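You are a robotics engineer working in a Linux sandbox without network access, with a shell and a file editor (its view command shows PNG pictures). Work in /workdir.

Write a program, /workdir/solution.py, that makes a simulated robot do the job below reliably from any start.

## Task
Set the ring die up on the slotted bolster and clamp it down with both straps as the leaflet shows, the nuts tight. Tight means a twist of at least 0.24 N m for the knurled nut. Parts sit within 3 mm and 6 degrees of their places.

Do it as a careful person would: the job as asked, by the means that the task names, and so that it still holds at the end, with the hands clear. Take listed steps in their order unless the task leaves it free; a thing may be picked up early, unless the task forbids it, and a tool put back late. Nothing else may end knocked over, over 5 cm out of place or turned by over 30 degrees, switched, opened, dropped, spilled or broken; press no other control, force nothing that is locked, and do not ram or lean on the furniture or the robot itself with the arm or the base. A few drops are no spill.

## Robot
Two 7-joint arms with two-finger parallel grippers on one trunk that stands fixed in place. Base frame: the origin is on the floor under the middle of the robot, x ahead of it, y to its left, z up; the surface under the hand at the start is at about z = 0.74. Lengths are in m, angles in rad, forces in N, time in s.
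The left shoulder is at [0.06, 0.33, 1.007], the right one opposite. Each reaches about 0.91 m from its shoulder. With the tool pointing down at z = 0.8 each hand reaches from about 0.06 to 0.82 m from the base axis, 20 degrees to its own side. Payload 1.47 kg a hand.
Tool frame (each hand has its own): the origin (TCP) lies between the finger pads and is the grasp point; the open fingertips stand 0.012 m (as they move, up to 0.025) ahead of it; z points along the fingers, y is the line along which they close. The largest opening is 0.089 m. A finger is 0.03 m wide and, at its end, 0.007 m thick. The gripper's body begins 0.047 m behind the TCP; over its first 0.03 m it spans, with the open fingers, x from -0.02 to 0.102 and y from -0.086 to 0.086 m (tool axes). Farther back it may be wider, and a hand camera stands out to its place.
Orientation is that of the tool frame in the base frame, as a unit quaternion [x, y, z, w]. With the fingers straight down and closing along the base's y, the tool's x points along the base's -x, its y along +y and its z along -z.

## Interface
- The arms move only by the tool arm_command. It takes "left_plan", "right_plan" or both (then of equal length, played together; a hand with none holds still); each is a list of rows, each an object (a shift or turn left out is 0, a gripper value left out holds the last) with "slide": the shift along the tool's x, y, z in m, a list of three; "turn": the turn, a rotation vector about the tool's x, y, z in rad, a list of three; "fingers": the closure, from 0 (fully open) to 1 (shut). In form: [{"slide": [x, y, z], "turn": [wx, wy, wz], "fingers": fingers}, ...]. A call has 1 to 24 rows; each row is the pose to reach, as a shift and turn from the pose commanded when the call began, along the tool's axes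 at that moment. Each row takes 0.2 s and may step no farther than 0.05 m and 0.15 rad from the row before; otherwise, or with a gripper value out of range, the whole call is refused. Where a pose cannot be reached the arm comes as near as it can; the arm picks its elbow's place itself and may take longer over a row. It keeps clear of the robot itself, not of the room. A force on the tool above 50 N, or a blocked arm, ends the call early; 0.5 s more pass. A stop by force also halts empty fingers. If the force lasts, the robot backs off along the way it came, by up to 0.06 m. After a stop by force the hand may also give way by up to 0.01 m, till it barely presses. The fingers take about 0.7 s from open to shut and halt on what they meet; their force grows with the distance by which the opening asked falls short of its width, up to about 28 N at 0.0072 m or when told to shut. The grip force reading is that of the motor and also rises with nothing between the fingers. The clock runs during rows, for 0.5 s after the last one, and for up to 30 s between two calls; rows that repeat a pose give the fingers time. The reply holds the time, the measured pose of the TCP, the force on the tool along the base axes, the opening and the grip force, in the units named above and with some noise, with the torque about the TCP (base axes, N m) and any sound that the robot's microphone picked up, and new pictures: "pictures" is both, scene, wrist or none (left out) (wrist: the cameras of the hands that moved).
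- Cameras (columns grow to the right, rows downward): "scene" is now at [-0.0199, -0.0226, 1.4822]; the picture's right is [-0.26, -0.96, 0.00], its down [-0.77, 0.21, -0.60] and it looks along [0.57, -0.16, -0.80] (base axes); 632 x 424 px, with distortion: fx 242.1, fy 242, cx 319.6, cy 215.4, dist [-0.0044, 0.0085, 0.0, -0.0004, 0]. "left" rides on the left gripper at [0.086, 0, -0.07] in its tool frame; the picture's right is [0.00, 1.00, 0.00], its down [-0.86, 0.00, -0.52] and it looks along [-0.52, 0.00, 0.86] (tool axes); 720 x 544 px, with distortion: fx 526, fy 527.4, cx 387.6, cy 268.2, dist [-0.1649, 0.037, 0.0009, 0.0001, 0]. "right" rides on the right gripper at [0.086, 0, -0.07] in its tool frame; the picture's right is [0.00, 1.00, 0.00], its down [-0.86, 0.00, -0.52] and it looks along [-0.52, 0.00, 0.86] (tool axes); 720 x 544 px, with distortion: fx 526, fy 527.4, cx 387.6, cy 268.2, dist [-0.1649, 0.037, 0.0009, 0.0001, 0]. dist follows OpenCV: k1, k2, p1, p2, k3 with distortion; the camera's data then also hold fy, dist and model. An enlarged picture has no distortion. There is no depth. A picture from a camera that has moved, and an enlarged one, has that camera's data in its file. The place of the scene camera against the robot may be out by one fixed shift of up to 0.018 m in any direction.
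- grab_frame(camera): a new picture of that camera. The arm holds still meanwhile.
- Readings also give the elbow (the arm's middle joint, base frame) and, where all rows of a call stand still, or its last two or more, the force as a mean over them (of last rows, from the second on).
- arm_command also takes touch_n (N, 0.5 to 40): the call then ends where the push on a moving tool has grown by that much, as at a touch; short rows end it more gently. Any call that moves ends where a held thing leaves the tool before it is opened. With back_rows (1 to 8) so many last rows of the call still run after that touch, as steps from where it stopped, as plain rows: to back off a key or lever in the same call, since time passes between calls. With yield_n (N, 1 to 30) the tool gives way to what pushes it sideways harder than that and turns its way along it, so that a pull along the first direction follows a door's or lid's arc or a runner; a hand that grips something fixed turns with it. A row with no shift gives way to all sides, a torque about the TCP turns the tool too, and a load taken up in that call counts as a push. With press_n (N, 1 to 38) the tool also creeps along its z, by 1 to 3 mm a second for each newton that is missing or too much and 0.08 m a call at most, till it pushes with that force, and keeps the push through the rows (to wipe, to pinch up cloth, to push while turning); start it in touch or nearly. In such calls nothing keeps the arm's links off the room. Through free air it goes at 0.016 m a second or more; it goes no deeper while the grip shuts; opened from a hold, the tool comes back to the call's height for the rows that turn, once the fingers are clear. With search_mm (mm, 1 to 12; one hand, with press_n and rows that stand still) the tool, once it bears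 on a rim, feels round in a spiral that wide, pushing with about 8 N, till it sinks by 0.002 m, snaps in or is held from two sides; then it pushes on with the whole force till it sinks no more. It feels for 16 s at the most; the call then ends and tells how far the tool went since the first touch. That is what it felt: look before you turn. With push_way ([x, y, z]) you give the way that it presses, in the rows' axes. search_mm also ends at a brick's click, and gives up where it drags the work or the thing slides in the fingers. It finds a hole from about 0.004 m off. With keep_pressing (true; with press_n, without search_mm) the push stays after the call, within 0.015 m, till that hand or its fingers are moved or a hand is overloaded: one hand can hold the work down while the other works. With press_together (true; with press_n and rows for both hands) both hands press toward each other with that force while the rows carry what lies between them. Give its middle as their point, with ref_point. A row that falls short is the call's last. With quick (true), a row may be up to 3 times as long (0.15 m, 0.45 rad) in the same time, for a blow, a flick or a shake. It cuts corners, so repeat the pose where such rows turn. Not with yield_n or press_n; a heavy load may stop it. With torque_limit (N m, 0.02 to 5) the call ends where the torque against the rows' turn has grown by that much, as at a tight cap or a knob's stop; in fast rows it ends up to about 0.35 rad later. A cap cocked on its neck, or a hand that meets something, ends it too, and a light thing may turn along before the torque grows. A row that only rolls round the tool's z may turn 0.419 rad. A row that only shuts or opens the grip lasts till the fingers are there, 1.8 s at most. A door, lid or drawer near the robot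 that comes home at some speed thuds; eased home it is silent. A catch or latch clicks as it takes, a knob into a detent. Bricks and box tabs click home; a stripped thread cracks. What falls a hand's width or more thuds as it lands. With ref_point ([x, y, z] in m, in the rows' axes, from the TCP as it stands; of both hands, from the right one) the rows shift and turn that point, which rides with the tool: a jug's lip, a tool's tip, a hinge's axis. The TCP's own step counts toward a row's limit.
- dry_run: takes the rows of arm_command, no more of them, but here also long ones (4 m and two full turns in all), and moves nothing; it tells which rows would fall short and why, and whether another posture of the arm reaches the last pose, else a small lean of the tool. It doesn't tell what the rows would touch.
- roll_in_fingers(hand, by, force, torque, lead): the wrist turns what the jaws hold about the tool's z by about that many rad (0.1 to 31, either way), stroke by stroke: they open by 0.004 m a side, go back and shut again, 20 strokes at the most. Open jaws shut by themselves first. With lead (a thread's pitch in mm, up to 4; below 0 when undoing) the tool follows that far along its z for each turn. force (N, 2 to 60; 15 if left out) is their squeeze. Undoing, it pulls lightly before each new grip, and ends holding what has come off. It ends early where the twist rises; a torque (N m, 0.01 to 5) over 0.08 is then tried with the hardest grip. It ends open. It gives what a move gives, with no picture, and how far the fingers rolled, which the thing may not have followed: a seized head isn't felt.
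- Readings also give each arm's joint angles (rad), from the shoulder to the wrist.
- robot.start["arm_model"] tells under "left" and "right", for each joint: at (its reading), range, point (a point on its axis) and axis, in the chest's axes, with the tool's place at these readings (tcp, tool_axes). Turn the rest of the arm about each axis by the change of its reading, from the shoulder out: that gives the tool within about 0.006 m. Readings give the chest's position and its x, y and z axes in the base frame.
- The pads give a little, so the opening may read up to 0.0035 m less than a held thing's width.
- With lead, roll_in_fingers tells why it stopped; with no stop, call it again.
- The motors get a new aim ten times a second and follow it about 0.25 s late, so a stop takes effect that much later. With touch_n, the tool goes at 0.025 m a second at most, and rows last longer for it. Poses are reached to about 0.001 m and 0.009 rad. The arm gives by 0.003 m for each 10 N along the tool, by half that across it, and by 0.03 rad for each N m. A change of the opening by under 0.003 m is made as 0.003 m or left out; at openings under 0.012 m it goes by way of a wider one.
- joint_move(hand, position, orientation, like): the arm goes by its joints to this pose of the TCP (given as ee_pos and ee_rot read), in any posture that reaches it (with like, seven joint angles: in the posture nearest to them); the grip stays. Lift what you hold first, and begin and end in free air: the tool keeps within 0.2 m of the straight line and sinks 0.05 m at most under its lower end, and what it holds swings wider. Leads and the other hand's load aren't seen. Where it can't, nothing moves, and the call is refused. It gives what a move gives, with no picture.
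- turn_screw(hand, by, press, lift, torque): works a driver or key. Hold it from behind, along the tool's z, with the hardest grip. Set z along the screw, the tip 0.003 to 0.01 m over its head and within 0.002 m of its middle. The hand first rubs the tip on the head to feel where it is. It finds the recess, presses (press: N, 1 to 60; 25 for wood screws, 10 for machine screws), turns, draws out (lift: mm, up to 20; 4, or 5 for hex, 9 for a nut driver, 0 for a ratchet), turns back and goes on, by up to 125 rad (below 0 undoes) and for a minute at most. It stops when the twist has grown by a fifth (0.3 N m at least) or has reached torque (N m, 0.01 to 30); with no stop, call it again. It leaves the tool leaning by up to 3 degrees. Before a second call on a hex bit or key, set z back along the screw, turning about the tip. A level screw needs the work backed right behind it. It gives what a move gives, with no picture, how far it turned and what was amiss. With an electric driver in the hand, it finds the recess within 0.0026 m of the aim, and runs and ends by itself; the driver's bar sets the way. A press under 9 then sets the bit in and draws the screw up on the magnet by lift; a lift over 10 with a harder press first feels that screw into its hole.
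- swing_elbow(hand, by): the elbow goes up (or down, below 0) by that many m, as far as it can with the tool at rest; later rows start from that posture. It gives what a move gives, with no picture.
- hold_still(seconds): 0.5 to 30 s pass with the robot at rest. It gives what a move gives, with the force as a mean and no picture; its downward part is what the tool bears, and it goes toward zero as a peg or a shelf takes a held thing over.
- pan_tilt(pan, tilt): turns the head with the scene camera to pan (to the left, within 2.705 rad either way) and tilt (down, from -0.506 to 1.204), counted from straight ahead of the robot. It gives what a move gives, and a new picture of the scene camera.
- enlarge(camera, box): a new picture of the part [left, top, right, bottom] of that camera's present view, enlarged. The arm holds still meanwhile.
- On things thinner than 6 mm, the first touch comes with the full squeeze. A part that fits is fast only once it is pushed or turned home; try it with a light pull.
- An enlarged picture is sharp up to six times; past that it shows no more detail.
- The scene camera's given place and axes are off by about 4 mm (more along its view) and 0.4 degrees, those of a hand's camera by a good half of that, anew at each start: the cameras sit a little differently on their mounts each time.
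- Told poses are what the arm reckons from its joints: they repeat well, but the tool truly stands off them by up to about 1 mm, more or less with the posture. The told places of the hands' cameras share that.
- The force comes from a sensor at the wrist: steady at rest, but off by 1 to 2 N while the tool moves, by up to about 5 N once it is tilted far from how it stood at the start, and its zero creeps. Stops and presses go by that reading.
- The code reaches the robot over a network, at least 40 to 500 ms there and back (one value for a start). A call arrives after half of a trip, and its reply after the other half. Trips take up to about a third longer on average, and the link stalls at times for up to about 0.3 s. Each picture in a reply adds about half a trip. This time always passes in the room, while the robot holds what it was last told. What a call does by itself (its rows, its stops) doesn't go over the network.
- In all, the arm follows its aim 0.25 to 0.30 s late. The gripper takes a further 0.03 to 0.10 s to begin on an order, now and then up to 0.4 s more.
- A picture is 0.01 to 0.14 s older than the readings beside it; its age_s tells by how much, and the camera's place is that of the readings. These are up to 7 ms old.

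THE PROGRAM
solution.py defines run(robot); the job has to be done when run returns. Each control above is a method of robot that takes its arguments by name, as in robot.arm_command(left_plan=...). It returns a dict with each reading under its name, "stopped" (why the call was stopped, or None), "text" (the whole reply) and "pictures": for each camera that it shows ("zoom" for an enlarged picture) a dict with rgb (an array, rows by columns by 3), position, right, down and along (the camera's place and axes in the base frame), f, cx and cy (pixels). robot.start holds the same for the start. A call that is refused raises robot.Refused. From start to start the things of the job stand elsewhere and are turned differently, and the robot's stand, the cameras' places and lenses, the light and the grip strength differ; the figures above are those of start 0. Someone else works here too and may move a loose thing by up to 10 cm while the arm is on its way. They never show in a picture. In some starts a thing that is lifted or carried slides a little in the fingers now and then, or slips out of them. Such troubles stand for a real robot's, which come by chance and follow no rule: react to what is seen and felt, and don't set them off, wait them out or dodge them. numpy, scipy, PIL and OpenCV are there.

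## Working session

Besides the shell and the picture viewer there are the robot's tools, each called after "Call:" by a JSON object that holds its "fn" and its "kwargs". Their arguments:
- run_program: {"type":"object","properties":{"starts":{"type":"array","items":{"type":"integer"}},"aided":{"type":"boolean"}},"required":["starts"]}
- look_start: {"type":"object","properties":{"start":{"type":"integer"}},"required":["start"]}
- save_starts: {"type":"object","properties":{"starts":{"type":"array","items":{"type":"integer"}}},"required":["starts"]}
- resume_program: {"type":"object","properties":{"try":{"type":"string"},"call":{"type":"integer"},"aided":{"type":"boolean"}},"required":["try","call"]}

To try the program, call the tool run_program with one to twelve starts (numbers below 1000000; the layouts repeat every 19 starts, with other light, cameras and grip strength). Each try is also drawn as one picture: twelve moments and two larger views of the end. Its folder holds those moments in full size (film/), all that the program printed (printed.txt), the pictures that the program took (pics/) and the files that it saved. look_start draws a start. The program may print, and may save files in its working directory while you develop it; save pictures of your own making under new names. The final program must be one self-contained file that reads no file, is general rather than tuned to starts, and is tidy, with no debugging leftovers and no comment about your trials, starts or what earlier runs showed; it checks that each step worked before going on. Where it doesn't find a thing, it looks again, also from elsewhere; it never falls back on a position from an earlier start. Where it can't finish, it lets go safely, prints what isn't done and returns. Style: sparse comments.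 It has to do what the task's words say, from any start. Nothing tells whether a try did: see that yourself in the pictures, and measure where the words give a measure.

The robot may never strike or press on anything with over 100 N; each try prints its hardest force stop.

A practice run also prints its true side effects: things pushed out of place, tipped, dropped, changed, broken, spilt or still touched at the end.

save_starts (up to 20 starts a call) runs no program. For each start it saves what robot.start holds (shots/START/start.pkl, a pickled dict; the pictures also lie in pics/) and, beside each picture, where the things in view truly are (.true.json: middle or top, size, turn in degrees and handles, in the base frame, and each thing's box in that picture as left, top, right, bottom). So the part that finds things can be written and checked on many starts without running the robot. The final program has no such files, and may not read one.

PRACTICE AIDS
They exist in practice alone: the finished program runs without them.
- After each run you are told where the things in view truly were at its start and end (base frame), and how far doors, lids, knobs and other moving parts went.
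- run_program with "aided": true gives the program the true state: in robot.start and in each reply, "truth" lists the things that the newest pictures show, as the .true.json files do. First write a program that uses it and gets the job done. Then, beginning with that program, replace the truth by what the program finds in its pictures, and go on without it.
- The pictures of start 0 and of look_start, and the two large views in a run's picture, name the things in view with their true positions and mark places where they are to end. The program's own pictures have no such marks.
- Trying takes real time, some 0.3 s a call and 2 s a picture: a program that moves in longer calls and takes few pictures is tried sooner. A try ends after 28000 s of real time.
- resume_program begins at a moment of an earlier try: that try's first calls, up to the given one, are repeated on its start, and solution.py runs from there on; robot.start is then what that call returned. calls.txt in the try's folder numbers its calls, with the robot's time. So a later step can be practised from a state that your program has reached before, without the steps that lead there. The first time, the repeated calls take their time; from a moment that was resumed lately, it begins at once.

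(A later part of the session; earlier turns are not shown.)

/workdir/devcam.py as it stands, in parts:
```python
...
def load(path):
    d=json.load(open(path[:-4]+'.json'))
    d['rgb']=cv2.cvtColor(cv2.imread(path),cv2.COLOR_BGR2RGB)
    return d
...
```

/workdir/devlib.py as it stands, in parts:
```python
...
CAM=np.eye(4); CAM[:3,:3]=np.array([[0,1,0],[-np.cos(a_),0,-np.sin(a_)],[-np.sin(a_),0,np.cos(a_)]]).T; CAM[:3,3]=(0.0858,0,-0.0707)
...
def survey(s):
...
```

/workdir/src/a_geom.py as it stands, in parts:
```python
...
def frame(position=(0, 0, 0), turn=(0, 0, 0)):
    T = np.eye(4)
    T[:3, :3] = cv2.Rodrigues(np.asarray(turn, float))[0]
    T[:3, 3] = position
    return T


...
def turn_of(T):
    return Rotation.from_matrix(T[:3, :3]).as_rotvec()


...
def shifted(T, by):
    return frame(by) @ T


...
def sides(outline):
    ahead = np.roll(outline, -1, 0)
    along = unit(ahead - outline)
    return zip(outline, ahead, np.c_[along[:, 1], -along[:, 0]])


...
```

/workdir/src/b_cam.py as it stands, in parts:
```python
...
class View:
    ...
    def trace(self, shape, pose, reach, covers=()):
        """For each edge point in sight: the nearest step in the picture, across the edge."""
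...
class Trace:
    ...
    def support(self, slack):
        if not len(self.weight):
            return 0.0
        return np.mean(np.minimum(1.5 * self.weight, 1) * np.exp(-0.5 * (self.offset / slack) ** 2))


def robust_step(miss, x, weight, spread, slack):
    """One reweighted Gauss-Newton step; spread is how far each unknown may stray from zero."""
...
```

```bash
cd /workdir && cat src/b_cam.py && cat devlib.py && cat survey_dev.py
```

```text
# ---------------------------------------------------------------- pictures

def tip_depth(gap):
    """How far the fingertips stand ahead of the TCP: the fingers swing on links."""
    return np.sqrt(0.055 ** 2 - (gap / 2 - 0.009) ** 2) - 0.030


def finger_shape(gap):
    shape, tip, inner = Shape(), tip_depth(gap) / MM, gap / MM / 2
    for sign in (1, -1):
        shape.block(oblong(32, 8, at=(0, sign * (inner + 4))), tip - 9, tip)
        shape.block(oblong(32, 14, at=(0, sign * (inner + 7))), tip - 50, tip - 8)
        shape.block(oblong(20, 45, at=(0, sign * (inner + 24))), tip - 80, tip - 42)
    return shape


class View:
    """A hand camera's picture, with the place from which it was taken."""

    def __init__(self, picture, tool, gap, mount=np.eye(4)):
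        self.told = frame(picture['position'])
        axes = np.array([picture['right'], picture['down'], picture['along']], float).T
        self.told[:3, :3] = Rotation.from_matrix(axes).as_matrix()
        self.pose = self.told @ mount
        self.focal = np.array([picture['f'], picture.get('fy', picture['f'])])
        self.centre = np.array([picture['cx'], picture['cy']])
        self.dist = np.asarray(picture.get('dist', np.zeros(5)), float)
        self.tool = tool
        self.fingers = finger_shape(gap), tool
        rgb = cv2.GaussianBlur(np.asarray(picture['rgb'], np.float32), (0, 0), 0.7)
        self.size = np.array(rgb.shape[1::-1])
        self.image = np.log(rgb + 12)

    @property
    def eye(self):
        return self.pose[:3, 3]

    def project(self, points, pose=None):
        q = apply(inverse(self.pose if pose is None else pose), points)
        depth = np.maximum(q[..., 2], 1e-3)
        x, y = q[..., 0] / depth, q[..., 1] / depth
        r2 = np.minimum(x * x + y * y, 2.0)
        k1, k2, p1, p2, k3 = self.dist
        gain = 1 + r2 * (k1 + r2 * (k2 + r2 * k3))
        u = x * gain + 2 * p1 * x * y + p2 * (r2 + 2 * x * x)
        v = y * gain + 2 * p2 * x * y + p1 * (r2 + 2 * y * y)
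        return np.stack([u, v], -1) * self.focal + self.centre

    def inside(self, pixels, border=3):
        return ((pixels > border) & (pixels < self.size - 1 - border)).all(-1)

    def sample(self, pixels, image=None):
        pixels = pixels.astype(np.float32)
        return cv2.remap(self.image if image is None else image, pixels[..., 0], pixels[..., 1],
                         cv2.INTER_LINEAR, borderMode=cv2.BORDER_REPLICATE)

    def shows(self, points, covers=()):
        clear = self.inside(self.project(points))
        for shape, pose in (self.fingers, *covers):
            back = inverse(pose)
            clear &= ~shape.hides(apply(back, self.eye), apply(back, points), 0.7 * MM)
        return clear

    def cover_mask(self, covers, grow=3):
        mask = np.zeros(self.size[::-1], np.uint8)
        for shape, pose in covers:
            for corners, _, _ in shape.blocks:
                steps = np.linspace(0, 1, 4)[:, None, None]
                points = np.vstack([corners + steps * (np.roll(corners, k, 0) - corners) for k in (1, 2)])
                points = apply(pose, points.reshape(-1, 3))
                points = points[apply(inverse(self.pose), points)[:, 2] > 0.01]
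                if len(points):
                    hull = cv2.convexHull(np.clip(self.project(points), -3000, 3000).astype(np.int32))
                    cv2.fillConvexPoly(mask, hull, 1)
        return cv2.dilate(mask, np.ones((2 * grow + 1,) * 2, np.uint8)) > 0

    def scale(self, point):
        """Pixels for each metre at that point."""
        return self.focal[0] / max(apply(inverse(self.pose), point)[2], 0.02)

    def trace(self, shape, pose, reach, covers=()):
        """For each edge point in sight: the nearest step in the picture, across the edge."""
        points, tangents = shape.seen_from(apply(inverse(pose), self.eye))
        keep = self.shows(apply(pose, points), covers)
        total = max(len(points), 1)
        points, tangents = points[keep], tangents[keep]
        if not len(points):
            return Trace(points, np.zeros((0, 2)), np.zeros((0, 2)), np.zeros(0), np.zeros(0), 0.0)
        pixels = self.project(apply(pose, points))
        along = unit(self.project(apply(pose, points + 1e-4 * tangents)) - pixels)
        across = np.c_[-along[:, 1], along[:, 0]]
        steps = np.arange(-np.ceil(reach) - 1.5, np.ceil(reach) + 1.6, 0.5)
        strips = [self.sample((pixels + t * along)[:, None] + steps[:, None] * across[:, None]) for t in (-1, 0, 1)]
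        profile = sum(strips) / 3
        slope = np.linalg.norm(profile[:, 4:] - profile[:, :-4], axis=2)
        slope_along = np.linalg.norm(strips[2] - strips[0], axis=2)[:, 2:-2]
        steps = steps[2:-2]
        peak = np.zeros(slope.shape, bool)
        peak[:, 1:-1] = (slope[:, 1:-1] >= slope[:, :-2]) & (slope[:, 1:-1] > slope[:, 2:])
        merit = np.clip(slope - slope_along, 0, None)
        merit = peak * merit ** 2 / (merit ** 2 + 0.1 ** 2)
        best = (merit * slope ** 0.3 * np.exp(-0.5 * (steps / reach) ** 2)).argmax(1).clip(1, len(steps) - 2)
        rows = np.arange(len(best))
        a, b, c = (slope[rows, best + k] for k in (-1, 0, 1))
        offset = steps[best] + np.clip(0.25 * (a - c) / (a - 2 * b + c - 1e-9), -0.5, 0.5)
        return Trace(points, pixels + offset[:, None] * across, across, offset, merit[rows, best], len(points) / total)


class Trace:
    def __init__(self, points, pixels, across, offset, weight, share):
        self.points, self.pixels, self.across = points, pixels, across
        self.offset, self.weight, self.share = offset, weight, share

    def miss(self, view, pose, camera=None):
        return ((view.project(apply(pose, self.points), camera) - self.pixels) * self.across).sum(1)

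    def support(self, slack):
        if not len(self.weight):
            return 0.0
        return np.mean(np.minimum(1.5 * self.weight, 1) * np.exp(-0.5 * (self.offset / slack) ** 2))


def robust_step(miss, x, weight, spread, slack):
    """One reweighted Gauss-Newton step; spread is how far each unknown may stray from zero."""
    now = miss(x)
    free = np.flatnonzero(spread)
    J = np.array([(miss(x + 1e-5 * np.eye(len(x))[k]) - now) / 1e-5 for k in free]).T
    w = weight / (1 + (now / slack) ** 2) ** 2
    prior = 1 / spread[free] ** 2
    x = x.copy()
    x[free] -= np.linalg.solve((J.T * w) @ J + np.diag(prior), (J.T * w) @ now + prior * x[free])
    return x


ON_LEVEL = (0.05, 0.05, 0, 0, 0, 0.5)


def fit(view, shape, pose, spread=ON_LEVEL, reach=3 * MM, covers=(), axes=np.eye(4)):
    """Shift and turn a shape (along the given axes) till its edges lie on the picture's.

    Gives the pose, the part of the edges in sight that was found, and the part that is in sight.
    """
    middle = apply(pose, shape.corners.mean(0))
    pivot = axes.copy()
    pivot[:3, 3] = middle
    local = inverse(pivot) @ pose
    scale = view.scale(middle)
    x, spread = np.zeros(6), np.asarray(spread, float)

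    def moved(v):
        return pivot @ frame(v[:3], v[3:]) @ local

    for pixels in np.geomspace(max(reach * scale, 2.5), max(0.6 * MM * scale, 1.5), 4):
        trace = view.trace(shape, moved(x), pixels, covers)
        if len(trace.points) < 8:
            return pose, 0.0, trace.share
        for _ in range(2):
            x = robust_step(lambda v: trace.miss(view, moved(v)), x, trace.weight, spread, 0.7 * pixels)
    slack = max(0.5 * MM * scale, 0.9)
    trace = view.trace(shape, moved(x), 2 * slack, covers)
    return moved(x), trace.support(slack), trace.share
import glob, json, os, sys, re
import numpy as np, cv2
def source():
    return ''.join(open(f).read() for f in sorted(glob.glob('/workdir/src/*.py')))
exec(compile(source(),'sol','exec'))
NAMES={'die holder':'holder','ring die':'die','tee bolt':'bolt','heel block':'heel','clamp strap':'strap','thick washer':'washer','knurled nut':'nut','slotted bolster':'bolster'}
def loadpic(path):
    d=json.load(open(path[:-4]+'.json'))
    d['rgb']=cv2.cvtColor(cv2.imread(path),cv2.COLOR_BGR2RGB)
    return d
a_=np.arcsin(0.5173)
CAM=np.eye(4); CAM[:3,:3]=np.array([[0,1,0],[-np.cos(a_),0,-np.sin(a_)],[-np.sin(a_),0,np.cos(a_)]]).T; CAM[:3,3]=(0.0858,0,-0.0707)
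def loadview(path,gap=0.089,mount=np.eye(4)):
    d=loadpic(path)
    T=frame(d['position']); T[:3,:3]=np.array([d['right'],d['down'],d['along']]).T
    v=View(d,T@inverse(CAM),gap,mount); v.rgb=d['rgb']; return v
def rundir(s):
    return [d for d in sorted(glob.glob(f'/workdir/runs/00[567]_start{s}'))][0]
def survey(s):
    d=rundir(s)
    views=[loadview(f) for f in sorted(glob.glob(d+'/pics/*_right.png'))[1:]]
    truth=json.load(open(d+'/truth.json'))
    parts=[]
    for t in truth:
        if t['name'] in NAMES:
            parts.append((NAMES[t['name']],level((*t['centre'][:2],0.74),np.radians(t['yaw']))))
    return views,parts,truth
def draw(im,view,shape,pose,col=(0,255,0),k=1,covers=()):
    P,_=shape.seen_from(apply(inverse(pose),view.eye)); W=apply(pose,P)
    for u in view.project(W[view.shows(W,covers)]):
        cv2.circle(im,tuple(((u+0.5)*k*8-4).astype(int)),6,col,-1,cv2.LINE_AA,3)
    return im
import numpy as np, json, time
from scipy.spatial.transform import Rotation as Rot
def down(yaw, pitch=0.0):
    return Rot.from_euler('z', yaw) * Rot.from_euler('y', np.pi + pitch)
def wrap(a): return (a+np.pi)%(2*np.pi)-np.pi
class A:
    def __init__(s, robot, hand):
        s.robot, s.hand, s.r = robot, hand, robot.start
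        s.sg = 1 if hand=='right' else -1
    def pose(s):
        return np.array(s.r[s.hand+'_ee_pos']), Rot.from_quat(s.r[s.hand+'_ee_rot'])
    def az(s,p): return np.arctan2(p[1]+0.33*s.sg,p[0]-0.06)
    def jm(s, p, yaw, pitch=0):
        az=s.az(p); R=down(yaw,pitch)
        like=[s.sg*az,0,0,1.7,0,1.4,s.sg*wrap(az-yaw-np.pi)]
        try:
            s.r = s.robot.joint_move(hand=s.hand, position=list(map(float,p)), orientation=list(map(float,R.as_quat())), like=like)
        except s.robot.Refused as e:
            print('refused', e); return
        s.show('jm',p,R)
    def show(s,w,p,R):
        p1,R1=s.pose()
        if np.linalg.norm(p1-p)>0.003 or s.r['stopped']: print(w, s.r['time'], np.round((p1-p)*1000,1), np.round((R.inv()*R1).as_rotvec(),4), s.r[s.hand+'_joint angles'], s.r[s.hand+'_force'], s.r[s.hand+'_finger_gap'], s.r['stopped'])
    def go(s,p,yaw):
        p=np.array(p,float)
        p0,R0=s.pose(); x=R0.apply([1,0,0]); y0=np.arctan2(-x[1],-x[0])
        q7=s.sg*s.r[s.hand+'_joint angles'][6]
        w0=q7+wrap(s.az(p0)-y0-np.pi-q7); w1=wrap(s.az(p)-yaw-np.pi)
        n=int(max(1,np.ceil(np.linalg.norm(p-p0)/0.045),np.ceil((abs(w1-w0)+abs(s.az(p)-s.az(p0)))/0.13)))
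        way=[(p0+(p-p0)*t,down(s.az(p0+(p-p0)*t)-np.pi-w0-(w1-w0)*t)) for t in np.arange(1,n+1)/n]
        for i in range(0,n,20):
            pa,Ra=s.pose()
            rows=[dict(slide=list(Ra.inv().apply(q-pa)),turn=list((Ra.inv()*R).as_rotvec())) for q,R in way[i:i+20]]
            s.r=s.robot.arm_command(**{s.hand+'_plan':rows})
        s.show('go',p,down(yaw))
    def grip(s,f):
        s.r=s.robot.arm_command(**{s.hand+'_plan':[dict(fingers=f)]})
        print('grip',f,s.r['time'],s.r[s.hand+'_finger_gap'],s.r[s.hand+'_finger_force'])
    def shot(s):
        r = s.robot.grab_frame(camera=s.hand)
        for t in r.get('truth',[]): s.truth[t['name']+str(t['centre'])]=t
def run(robot):
    L,R=A(robot,'left'),A(robot,'right')
    R.truth=L.truth={t['name']+str(t['centre']):t for t in robot.start['truth']}
    L.jm([0.25,0.5,1.08],np.pi/2)
    h=np.pi/2
    R.jm([0.52,-0.42,1.07],-h); R.shot()
    for p,yaw in (((0.52,-0.12),-h),((0.52,-0.02),h),((0.52,-0.25),h)):
        R.go([*p,1.07],yaw); R.shot()
    B=[t for t in R.truth.values() if 'bolster' in t['name']][0]['centre']
    for yaw,pitch in ((h,0.5),(np.pi,0),(-h,0.5)):
        Rr=down(yaw,pitch)
        R.jm(np.array(B)+[0,0,0.01]-Rr.apply(np.array([0.086,0,-0.07])+0.29*np.array([-0.517,0,0.856])),yaw,pitch); R.shot()
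    json.dump(list(R.truth.values()),open('truth.json','w'))
```

```bash
cd /workdir && ls runs/ runs/005_start0 runs/005_start0/pics start0/pics && cat mont.py && python3 -c "
import json
for t in json.load(open('runs/005_start0/truth.json')): print(t)
"
```

```text
runs/:
002_start0
003_start14
004_start14
005_start0
005_start1
006_start10
006_start2
006_start3
006_start4
006_start5
006_start6
006_start7
006_start8
006_start9
007_start11
007_start12
007_start13
007_start14
007_start15
007_start16
007_start17
007_start18
008_start0

runs/005_start0:
calls.txt
film
film.png
pics
printed.txt
solution.py
truth.json

runs/005_start0/pics:
000_left.json
000_left.png
000_right.json
000_right.png
000_scene.json
000_scene.png
004_right.json
004_right.png
006_right.json
006_right.png
010_right.json
010_right.png
012_right.json
012_right.png
015_right.json
015_right.png
017_right.json
017_right.png
019_right.json
019_right.png
022_right.json
022_right.png
024_right.json
024_right.png

start0/pics:
000_left.json
000_left.png
000_right.json
000_right.png
000_scene.json
000_scene.png
import sys, cv2, numpy as np, os
def mont(files, out, cols=3, scale=1.0, label=True):
    ims=[]
    for f in files:
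        im=cv2.imread(f) if isinstance(f,str) else f
        im=cv2.resize(im,(int(720*scale),int(544*scale)),interpolation=cv2.INTER_AREA)
        if label and isinstance(f,str): cv2.putText(im,os.path.basename(f)[:-4],(5,18),0,0.55,(0,255,255),1)
        ims.append(im)
    while len(ims)%cols: ims.append(ims[0]*0)
    cv2.imwrite(out,np.vstack([np.hstack(ims[i:i+cols]) for i in range(0,len(ims),cols)]))
if __name__=='__main__':
    mont(sys.argv[4:], sys.argv[1], int(sys.argv[2]), float(sys.argv[3]))
{'name': 'die holder', 'centre': [0.394, 0.029, 0.749], 'size': [0.084, 0.056, 0.018], 'yaw': -177.0, 'tilt': 0, 'foot_top_z': [0.74, 0.758]}
{'name': 'ring die', 'centre': [0.642, -0.453, 0.754], 'size': [0.03, 0.03, 0.028], 'yaw': -49.0, 'tilt': 0, 'foot_top_z': [0.74, 0.768]}
{'name': 'tee bolt', 'centre': [0.653, 0.113, 0.776], 'size': [0.022, 0.022, 0.072], 'yaw': 169.0, 'tilt': 0, 'foot_top_z': [0.74, 0.812]}
{'name': 'heel block', 'centre': [0.496, -0.267, 0.75], 'size': [0.024, 0.036, 0.021], 'yaw': 18.0, 'tilt': 0, 'foot_top_z': [0.74, 0.761]}
{'name': 'clamp strap', 'centre': [0.708, -0.179, 0.746], 'size': [0.084, 0.03, 0.012], 'yaw': -113.0, 'tilt': 0, 'foot_top_z': [0.74, 0.752]}
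{'name': 'thick washer', 'centre': [0.431, -0.127, 0.744], 'size': [0.026, 0.026, 0.008], 'yaw': -36.0, 'tilt': 0, 'foot_top_z': [0.74, 0.748]}
{'name': 'tee bolt', 'centre': [0.392, -0.213, 0.776], 'size': [0.022, 0.022, 0.072], 'yaw': -178.0, 'tilt': 0, 'foot_top_z': [0.74, 0.812]}
{'name': 'heel block', 'centre': [0.497, -0.202, 0.75], 'size': [0.024, 0.036, 0.021], 'yaw': -131.0, 'tilt': 0, 'foot_top_z': [0.74, 0.761]}
{'name': 'clamp strap', 'centre': [0.516, -0.519, 0.746], 'size': [0.084, 0.03, 0.012], 'yaw': 171.0, 'tilt': 0, 'foot_top_z': [0.74, 0.752]}
{'name': 'thick washer', 'centre': [0.697, -0.458, 0.744], 'size': [0.026, 0.026, 0.008], 'yaw': -119.0, 'tilt': 0, 'foot_top_z': [0.74, 0.748]}
{'name': 'knurled nut', 'centre': [0.482, 0.046, 0.749], 'size': [0.034, 0.034, 0.018], 'yaw': -2.0, 'tilt': 0, 'foot_top_z': [0.74, 0.758]}
{'name': 'knurled nut', 'centre': [0.533, -0.387, 0.749], 'size': [0.034, 0.034, 0.018], 'yaw': -107.0, 'tilt': 0, 'foot_top_z': [0.74, 0.758]}
{'name': 'slotted bolster', 'centre': [0.589, -0.16, 0.76], 'size': [0.252, 0.11, 0.04], 'yaw': -90.0, 'tilt': 0, 'foot_top_z': [0.74, 0.78]}
{'name': 'clip carton', 'centre': [0.468, 0.22, 0.749], 'size': [0.062, 0.036, 0.018], 'yaw': 0.0, 'tilt': 0, 'foot_top_z': [0.74, 0.758]}
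{'name': 'tag carton', 'centre': [0.578, 0.22, 0.749], 'size': [0.062, 0.036, 0.018], 'yaw': 0.0, 'tilt': 0, 'foot_top_z': [0.74, 0.758]}
{'name': 'brown mailer right inner wall', 'centre': [0.512, 0.291, 0.741], 'handles': [[0.512, 0.268, 0.741]], 'moves': 'turns', 'axis': [-1.0, 0.0, 0.0], 'pivot': [0.512, 0.322, 0.741], 'now': 0.0, 'shut_open': [90.0, 0.0]}
{'name': 'brown mailer front wall', 'centre': [0.421, 0.49, 0.741], 'moves': 'turns', 'axis': [0.0, 1.0, 0.0], 'pivot': [0.453, 0.49, 0.741], 'now': 0.0, 'shut_open': [90.0, 0.0]}
{'name': 'brown mailer left front ear', 'centre': [0.422, 0.611, 0.741], 'handles': [[0.426, 0.632, 0.741]], 'moves': 'turns', 'axis': [1.0, 0.0, 0.0], 'pivot': [0.42, 0.585, 0.741], 'now': -0.0, 'shut_open': [90.0, 0.0]}
{'name': 'brown mailer right front ear', 'centre': [0.422, 0.369, 0.741], 'handles': [[0.426, 0.348, 0.741]], 'moves': 'turns', 'axis': [-1.0, 0.0, 0.0], 'pivot': [0.42, 0.395, 0.741], 'now': -0.0, 'shut_open': [90.0, 0.0]}
{'name': 'leaflet', 'centre': [0.878, -0.211, 0.873], 'size': [0.42, 0.193, 0.265], 'yaw': -84.0, 'tilt': 0, 'foot_top_z': [0.74, 1.005]}
```

```bash
cd /workdir && python3 mont.py dbg/m0.png 2 1.0 $(ls runs/005_start0/pics/*_right.png | sed -n 2,5p)
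```

```text
(no output)
```

View /workdir/dbg/m0.png

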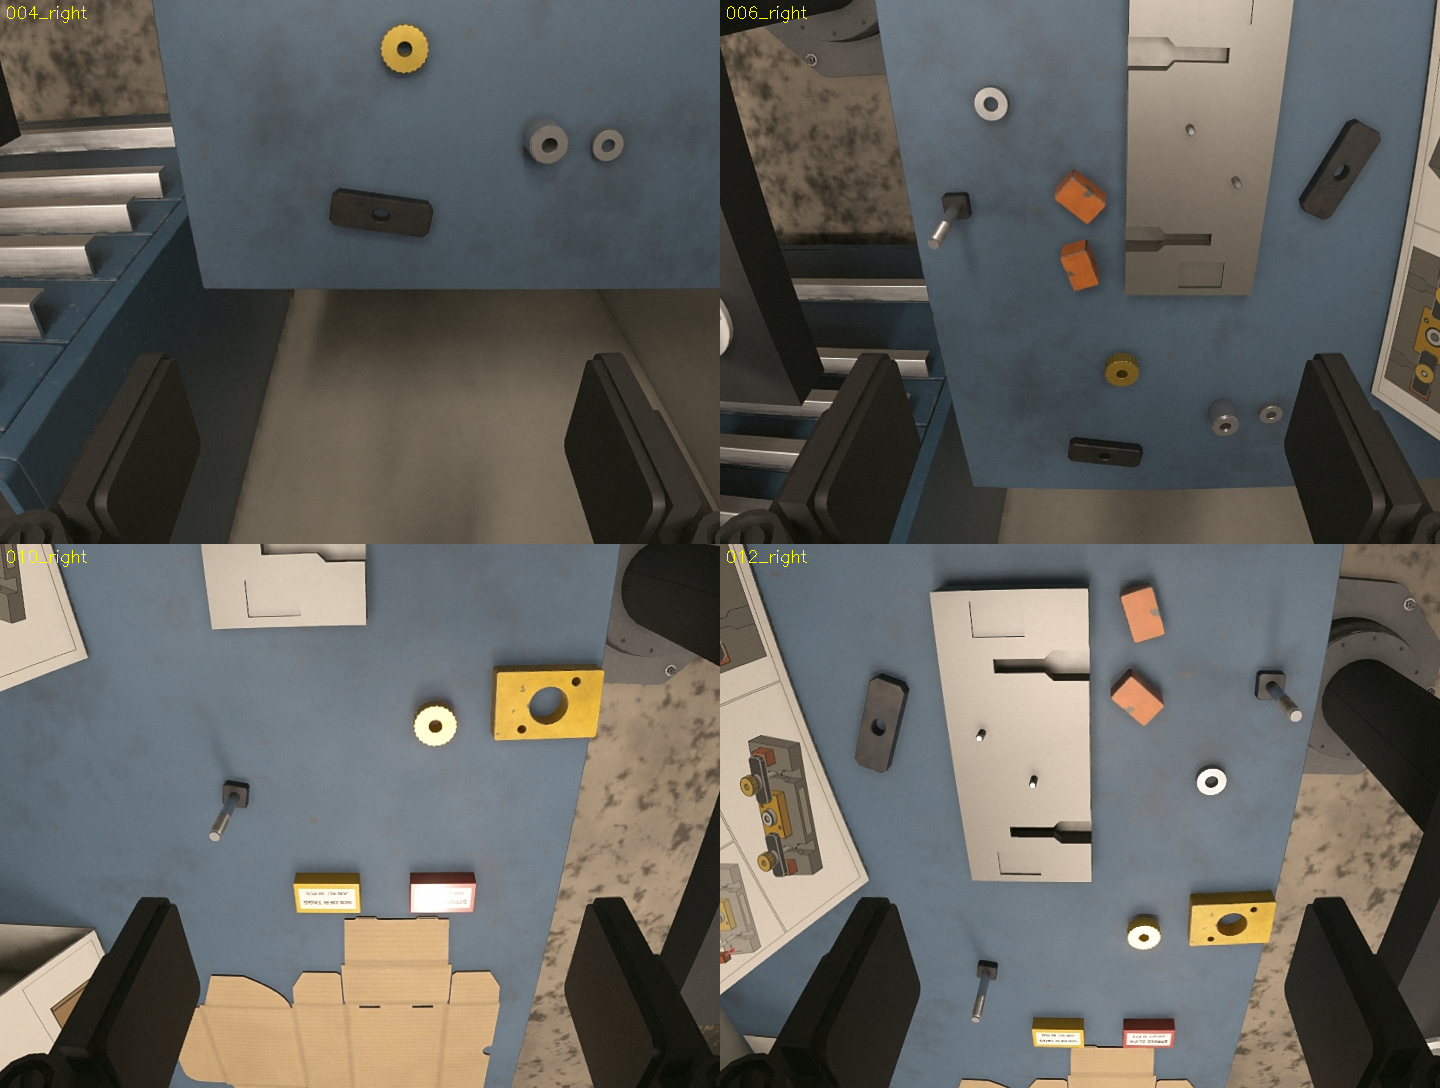

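```bash
cd /workdir && cat >> src/b_cam.py <<'EOF'


def calibrate(views, pose):
    """The camera's true seat on the hand and the bolster's pose, from views of it from several sides."""
    spread = np.r_[[1.5 * MM] * 3, [0.003] * 3, [0.01] * 3, 0.002, 0.002, 0.05, [0.4 * MM] * 3 * len(views)]
    x = np.zeros(len(spread))

    def unpack(v):
        mount = frame(v[:3], v[3:6])
        cameras = [shifted(view.told @ mount, by) for view, by in zip(views, v[12:].reshape(-1, 3))]
        return mount, pose @ frame(v[6:9], v[9:12]), cameras

    def miss(v):
        _, bolster, cameras = unpack(v)
        return np.concatenate([t.miss(view, bolster, c) for t, view, c in zip(traces, views, cameras)])

    for reach in (10, 7, 4, 2.5, 1.5):
        mount, bolster, cameras = unpack(x)
        for view, camera in zip(views, cameras):
            view.pose = camera
        traces = [view.trace(SHAPES['bolster'], bolster, reach) for view in views]
        for _ in range(2):
            x = robust_step(miss, x, np.concatenate([t.weight for t in traces]), spread, 0.7 * reach)
    mount, bolster, _ = unpack(x)
    for view in views:
        view.pose = view.told @ mount
    return mount, bolster, np.mean([t.support(1.0) for t in traces])
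EOF
cat > /tmp/t_cal.py <<'EOF'
import sys; sys.path.insert(0,'/workdir')
from devlib import *
import time
np.set_printoptions(precision=2,suppress=True,linewidth=200)
for s in range(19):
    views,parts,truth=survey(s)
    B=[p for k,p in parts if k=='bolster'][0]
    out=[]
    for sel in ([1,3,4,5,6],[4,5,6]):
        vs=[views[i] for i in sel if i<len(views)]
        t=time.time()
        m,b,sup=calibrate(vs,shifted(B,(0.002,-0.002,0.001)))
        out.append(f"{CAM[:3,:3]@m[:3,3]*1e3} {np.degrees(CAM[:3,:3]@turn_of(m))} b {(b[:3,3]-B[:3,3])*1e3} {sup:.2f}")
    print(s,len(views),' | '.join(out))
EOF
python3 /tmp/t_cal.py
```

```text
0 9 [ 1.06  1.39 -1.62] [ 0.02  0.03 -0.03] b [-0.01 -0.63 -0.8 ] 0.87 | [ 0.96  1.38 -1.62] [-0.    0.05 -0.02] b [-0.04 -0.65 -0.9 ] 0.87
1 9 [-0.21  2.05  0.33] [-0.2   0.07  0.05] b [0.37 0.21 0.14] 0.80 | [ 1.92 -0.13  0.02] [-0.12  0.05 -0.01] b [ 2.9  -1.38  0.87] 0.74
2 7 [-4.06  1.19  0.35] [-0.05 -0.    0.04] b [-0.13  0.28  0.17] 0.87 | [-3.59  0.98 -0.41] [-0.03 -0.01 -0.02] b [0.12 0.39 0.83] 0.88
3 7 [ 0.19  0.22 -5.24] [-0.15  0.   -0.04] b [-0.73  1.11 -0.03] 0.87 | [-0.16  0.13 -4.58] [-0.12 -0.01 -0.06] b [-0.77  1.13 -0.77] 0.80
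4 7 [-0.37 -1.18 -0.64] [-0.07  0.07 -0.09] b [ 0.56  0.8  -0.56] 0.83 | [-0.43 -1.07 -1.36] [-0.02  0.14 -0.07] b [ 0.54  1.06 -0.16] 0.84
5 7 [-0.82 -0.9   1.05] [-0.14  0.13 -0.09] b [-0.93  0.25 -1.31] 0.83 | [-0.33 -0.81  0.17] [-0.14  0.13 -0.03] b [-0.77  0.42 -0.63] 0.84
6 7 [-1.53  0.45  1.26] [-0.02 -0.13 -0.07] b [-1.16  0.51  1.73] 0.88 | [-1.38  0.32  0.46] [-0.04 -0.07 -0.06] b [-0.83  0.54  2.51] 0.90
7 7 [ 0.58 -0.36  0.24] [-0.12 -0.02 -0.11] b [0.31 0.04 0.78] 0.82 | [ 0.48 -0.22 -0.46] [-0.13  0.05 -0.05] b [0.3  0.04 0.99] 0.84
8 7 [-0.75 -1.86  2.63] [-0.09 -0.   -0.  ] b [-0.2   0.07  0.93] 0.86 | [-0.71 -1.62  2.02] [-0.05  0.05  0.02] b [-0.06  0.14  1.33] 0.89
9 7 [ 0.91 -0.62 -2.96] [-0.19 -0.26  0.02] b [-0.19  0.98 -1.36] 0.89 | [ 0.82 -0.55 -2.94] [-0.14 -0.26  0.  ] b [-0.25  1.05 -1.61] 0.90
10 7 [-0.23 -0.03  2.25] [-0.19 -0.04 -0.12] b [-0.02 -0.05  0.14] 0.87 | [0.12 0.23 1.44] [-0.14 -0.02 -0.11] b [ 0.08 -0.01  0.74] 0.87
11 7 [ 0.37 -0.69  0.95] [-0.06 -0.12  0.02] b [ 0.28  0.1  -0.42] 0.86 | [ 0.98 -0.74 -0.24] [-0.03 -0.11 -0.04] b [0.53 0.08 0.64] 0.87
12 7 [-1.    0.14  3.34] [ 0.06 -0.15  0.17] b [ 0.52 -0.29  0.3 ] 0.85 | [-0.56  0.07  2.21] [ 0.08 -0.12  0.11] b [ 0.72 -0.07  1.16] 0.87
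13 7 [-0.29 -0.15 -0.08] [-0.04  0.1   0.02] b [0.44 1.04 0.22] 0.82 | [-0.54 -0.36 -0.4 ] [-0.04  0.15 -0.  ] b [0.43 1.13 0.12] 0.83
14 7 [0.14 0.31 0.1 ] [-0.11  0.04  0.03] b [ 0.04  0.7  -0.15] 0.88 | [ 0.26  0.35 -0.15] [-0.07  0.03  0.03] b [ 0.04  0.81 -0.19] 0.89
15 7 [-1.52  0.42  2.76] [-0.15  0.    0.04] b [-0.08  0.13  0.72] 0.84 | [-0.96  0.37  1.21] [-0.13  0.05 -0.01] b [0.23 0.26 1.96] 0.85
16 7 [-1.49  0.   -0.43] [ 0.09 -0.07  0.03] b [-0.85  1.1   0.  ] 0.89 | [-1.37  0.01 -0.9 ] [ 0.12 -0.06  0.03] b [-0.77  1.14  0.2 ] 0.90
17 7 [-1.51 -0.79  2.6 ] [-0.15 -0.01 -0.14] b [-0.1   0.05  2.78] 0.84 | [-1.19 -0.74  2.04] [-0.15 -0.02 -0.06] b [-0.21  0.23  3.09] 0.84
18 7 [-2.33 -0.29  1.4 ] [-0.01  0.09 -0.12] b [-0.51 -0.27  1.28] 0.85 | [-1.77 -0.27  0.26] [ 0.01  0.11 -0.09] b [-0.18  0.01  2.28] 0.86
```

```bash
cd /workdir && python3 -c "
import pickle,numpy as np
s=pickle.load(open('shots/0/start.pkl','rb'))
print([k for k in s])
print(s['arm_model']['right'])
for k in s:
    if k.startswith('right'): print(k,s[k])
print({k:v for k,v in s['pictures']['right'].items() if k!='rgb'})
"; tail -5 runs/008_start0/calls.txt | cut -c1-300
```

```text
['stopped', 'text', 'time', 'left_ee_pos', 'left_ee_rot', 'left_force', 'left_moment', 'left_finger_gap', 'left_finger_force', 'left_joint angles', 'left_elbow', 'right_ee_pos', 'right_ee_rot', 'right_force', 'right_moment', 'right_finger_gap', 'right_finger_force', 'right_joint angles', 'right_elbow', 'chest position', 'chest axes', 'head pan, tilt', 'pictures', 'arm_model']
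{'at': [-1.1198, -0.34784, 0.63198, 2.01882, 0.20473, 1.41005, 2.59094], 'range': [[-3.05433, 3.05433], [-2.02458, 2.05949], [-3.05433, 3.05433], [-0.05236, 3.15905], [-3.05433, 3.05433], [-1.65806, 3.10669], [-3.05433, 3.05433]], 'point': [[0.06, -0.33, 0.0], [0.06, -0.33, 0.0], [0.0165, -0.2401, 0.2755], [0.0617, -0.2624, 0.2899], [0.3685, -0.4321, 0.3102], [0.3685, -0.4321, 0.3102], [0.4334, -0.4719, 0.2133]], 'axis': [[0.0, 0.0, 1.0], [0.9, 0.4359, 0.0], [-0.1486, 0.3068, 0.9401], [0.4841, 0.8515, -0.2014], [0.8416, -0.5161, -0.1593], [0.5227, 0.8525, -0.0007], [0.0002, -0.001, -1.0]], 'slides': [False, False, False, False, False, False, False], 'tcp': [0.4334, -0.472, 0.0635], 'tool_axes': [[-1.0, -0.0007, -0.0002], [-0.0007, 1.0, -0.001], [0.0002, -0.001, -1.0]]}
right_ee_pos [0.4335, -0.4719, 1.0706]
right_ee_rot [0.0, 1.0, -0.001, 0.0]
right_force [0.0, 0.0, 0.0]
right_moment [0.0, 0.0, 0.0]
right_finger_gap 0.089
right_finger_force 0.0
right_joint angles [-1.121, -0.347, 0.632, 2.019, 0.204, 1.41, 2.59]
right_elbow [0.062, -0.2619, 1.2968]
{'position': array([ 0.3477, -0.4725,  1.1413]), 'right': array([-9.0e-04,  1.0e+00, -2.2e-03]), 'down': array([0.8561, 0.0019, 0.5169]), 'along': array([ 0.5169, -0.0014, -0.8561]), 'f': 526.0, 'cx': 387.6, 'cy': 268.2, 'fy': 527.4, 'dist': array([-1.649e-01,  3.700e-02,  9.000e-04,  1.000e-04,  0.000e+00]), 'model': 'radial', 'age_s': 0.044}
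39 40.0 s arm_command
40 40.8 s arm_command
41 41.8 s arm_command
42 42.7 s arm_command
43 43.6 s arm_command
```

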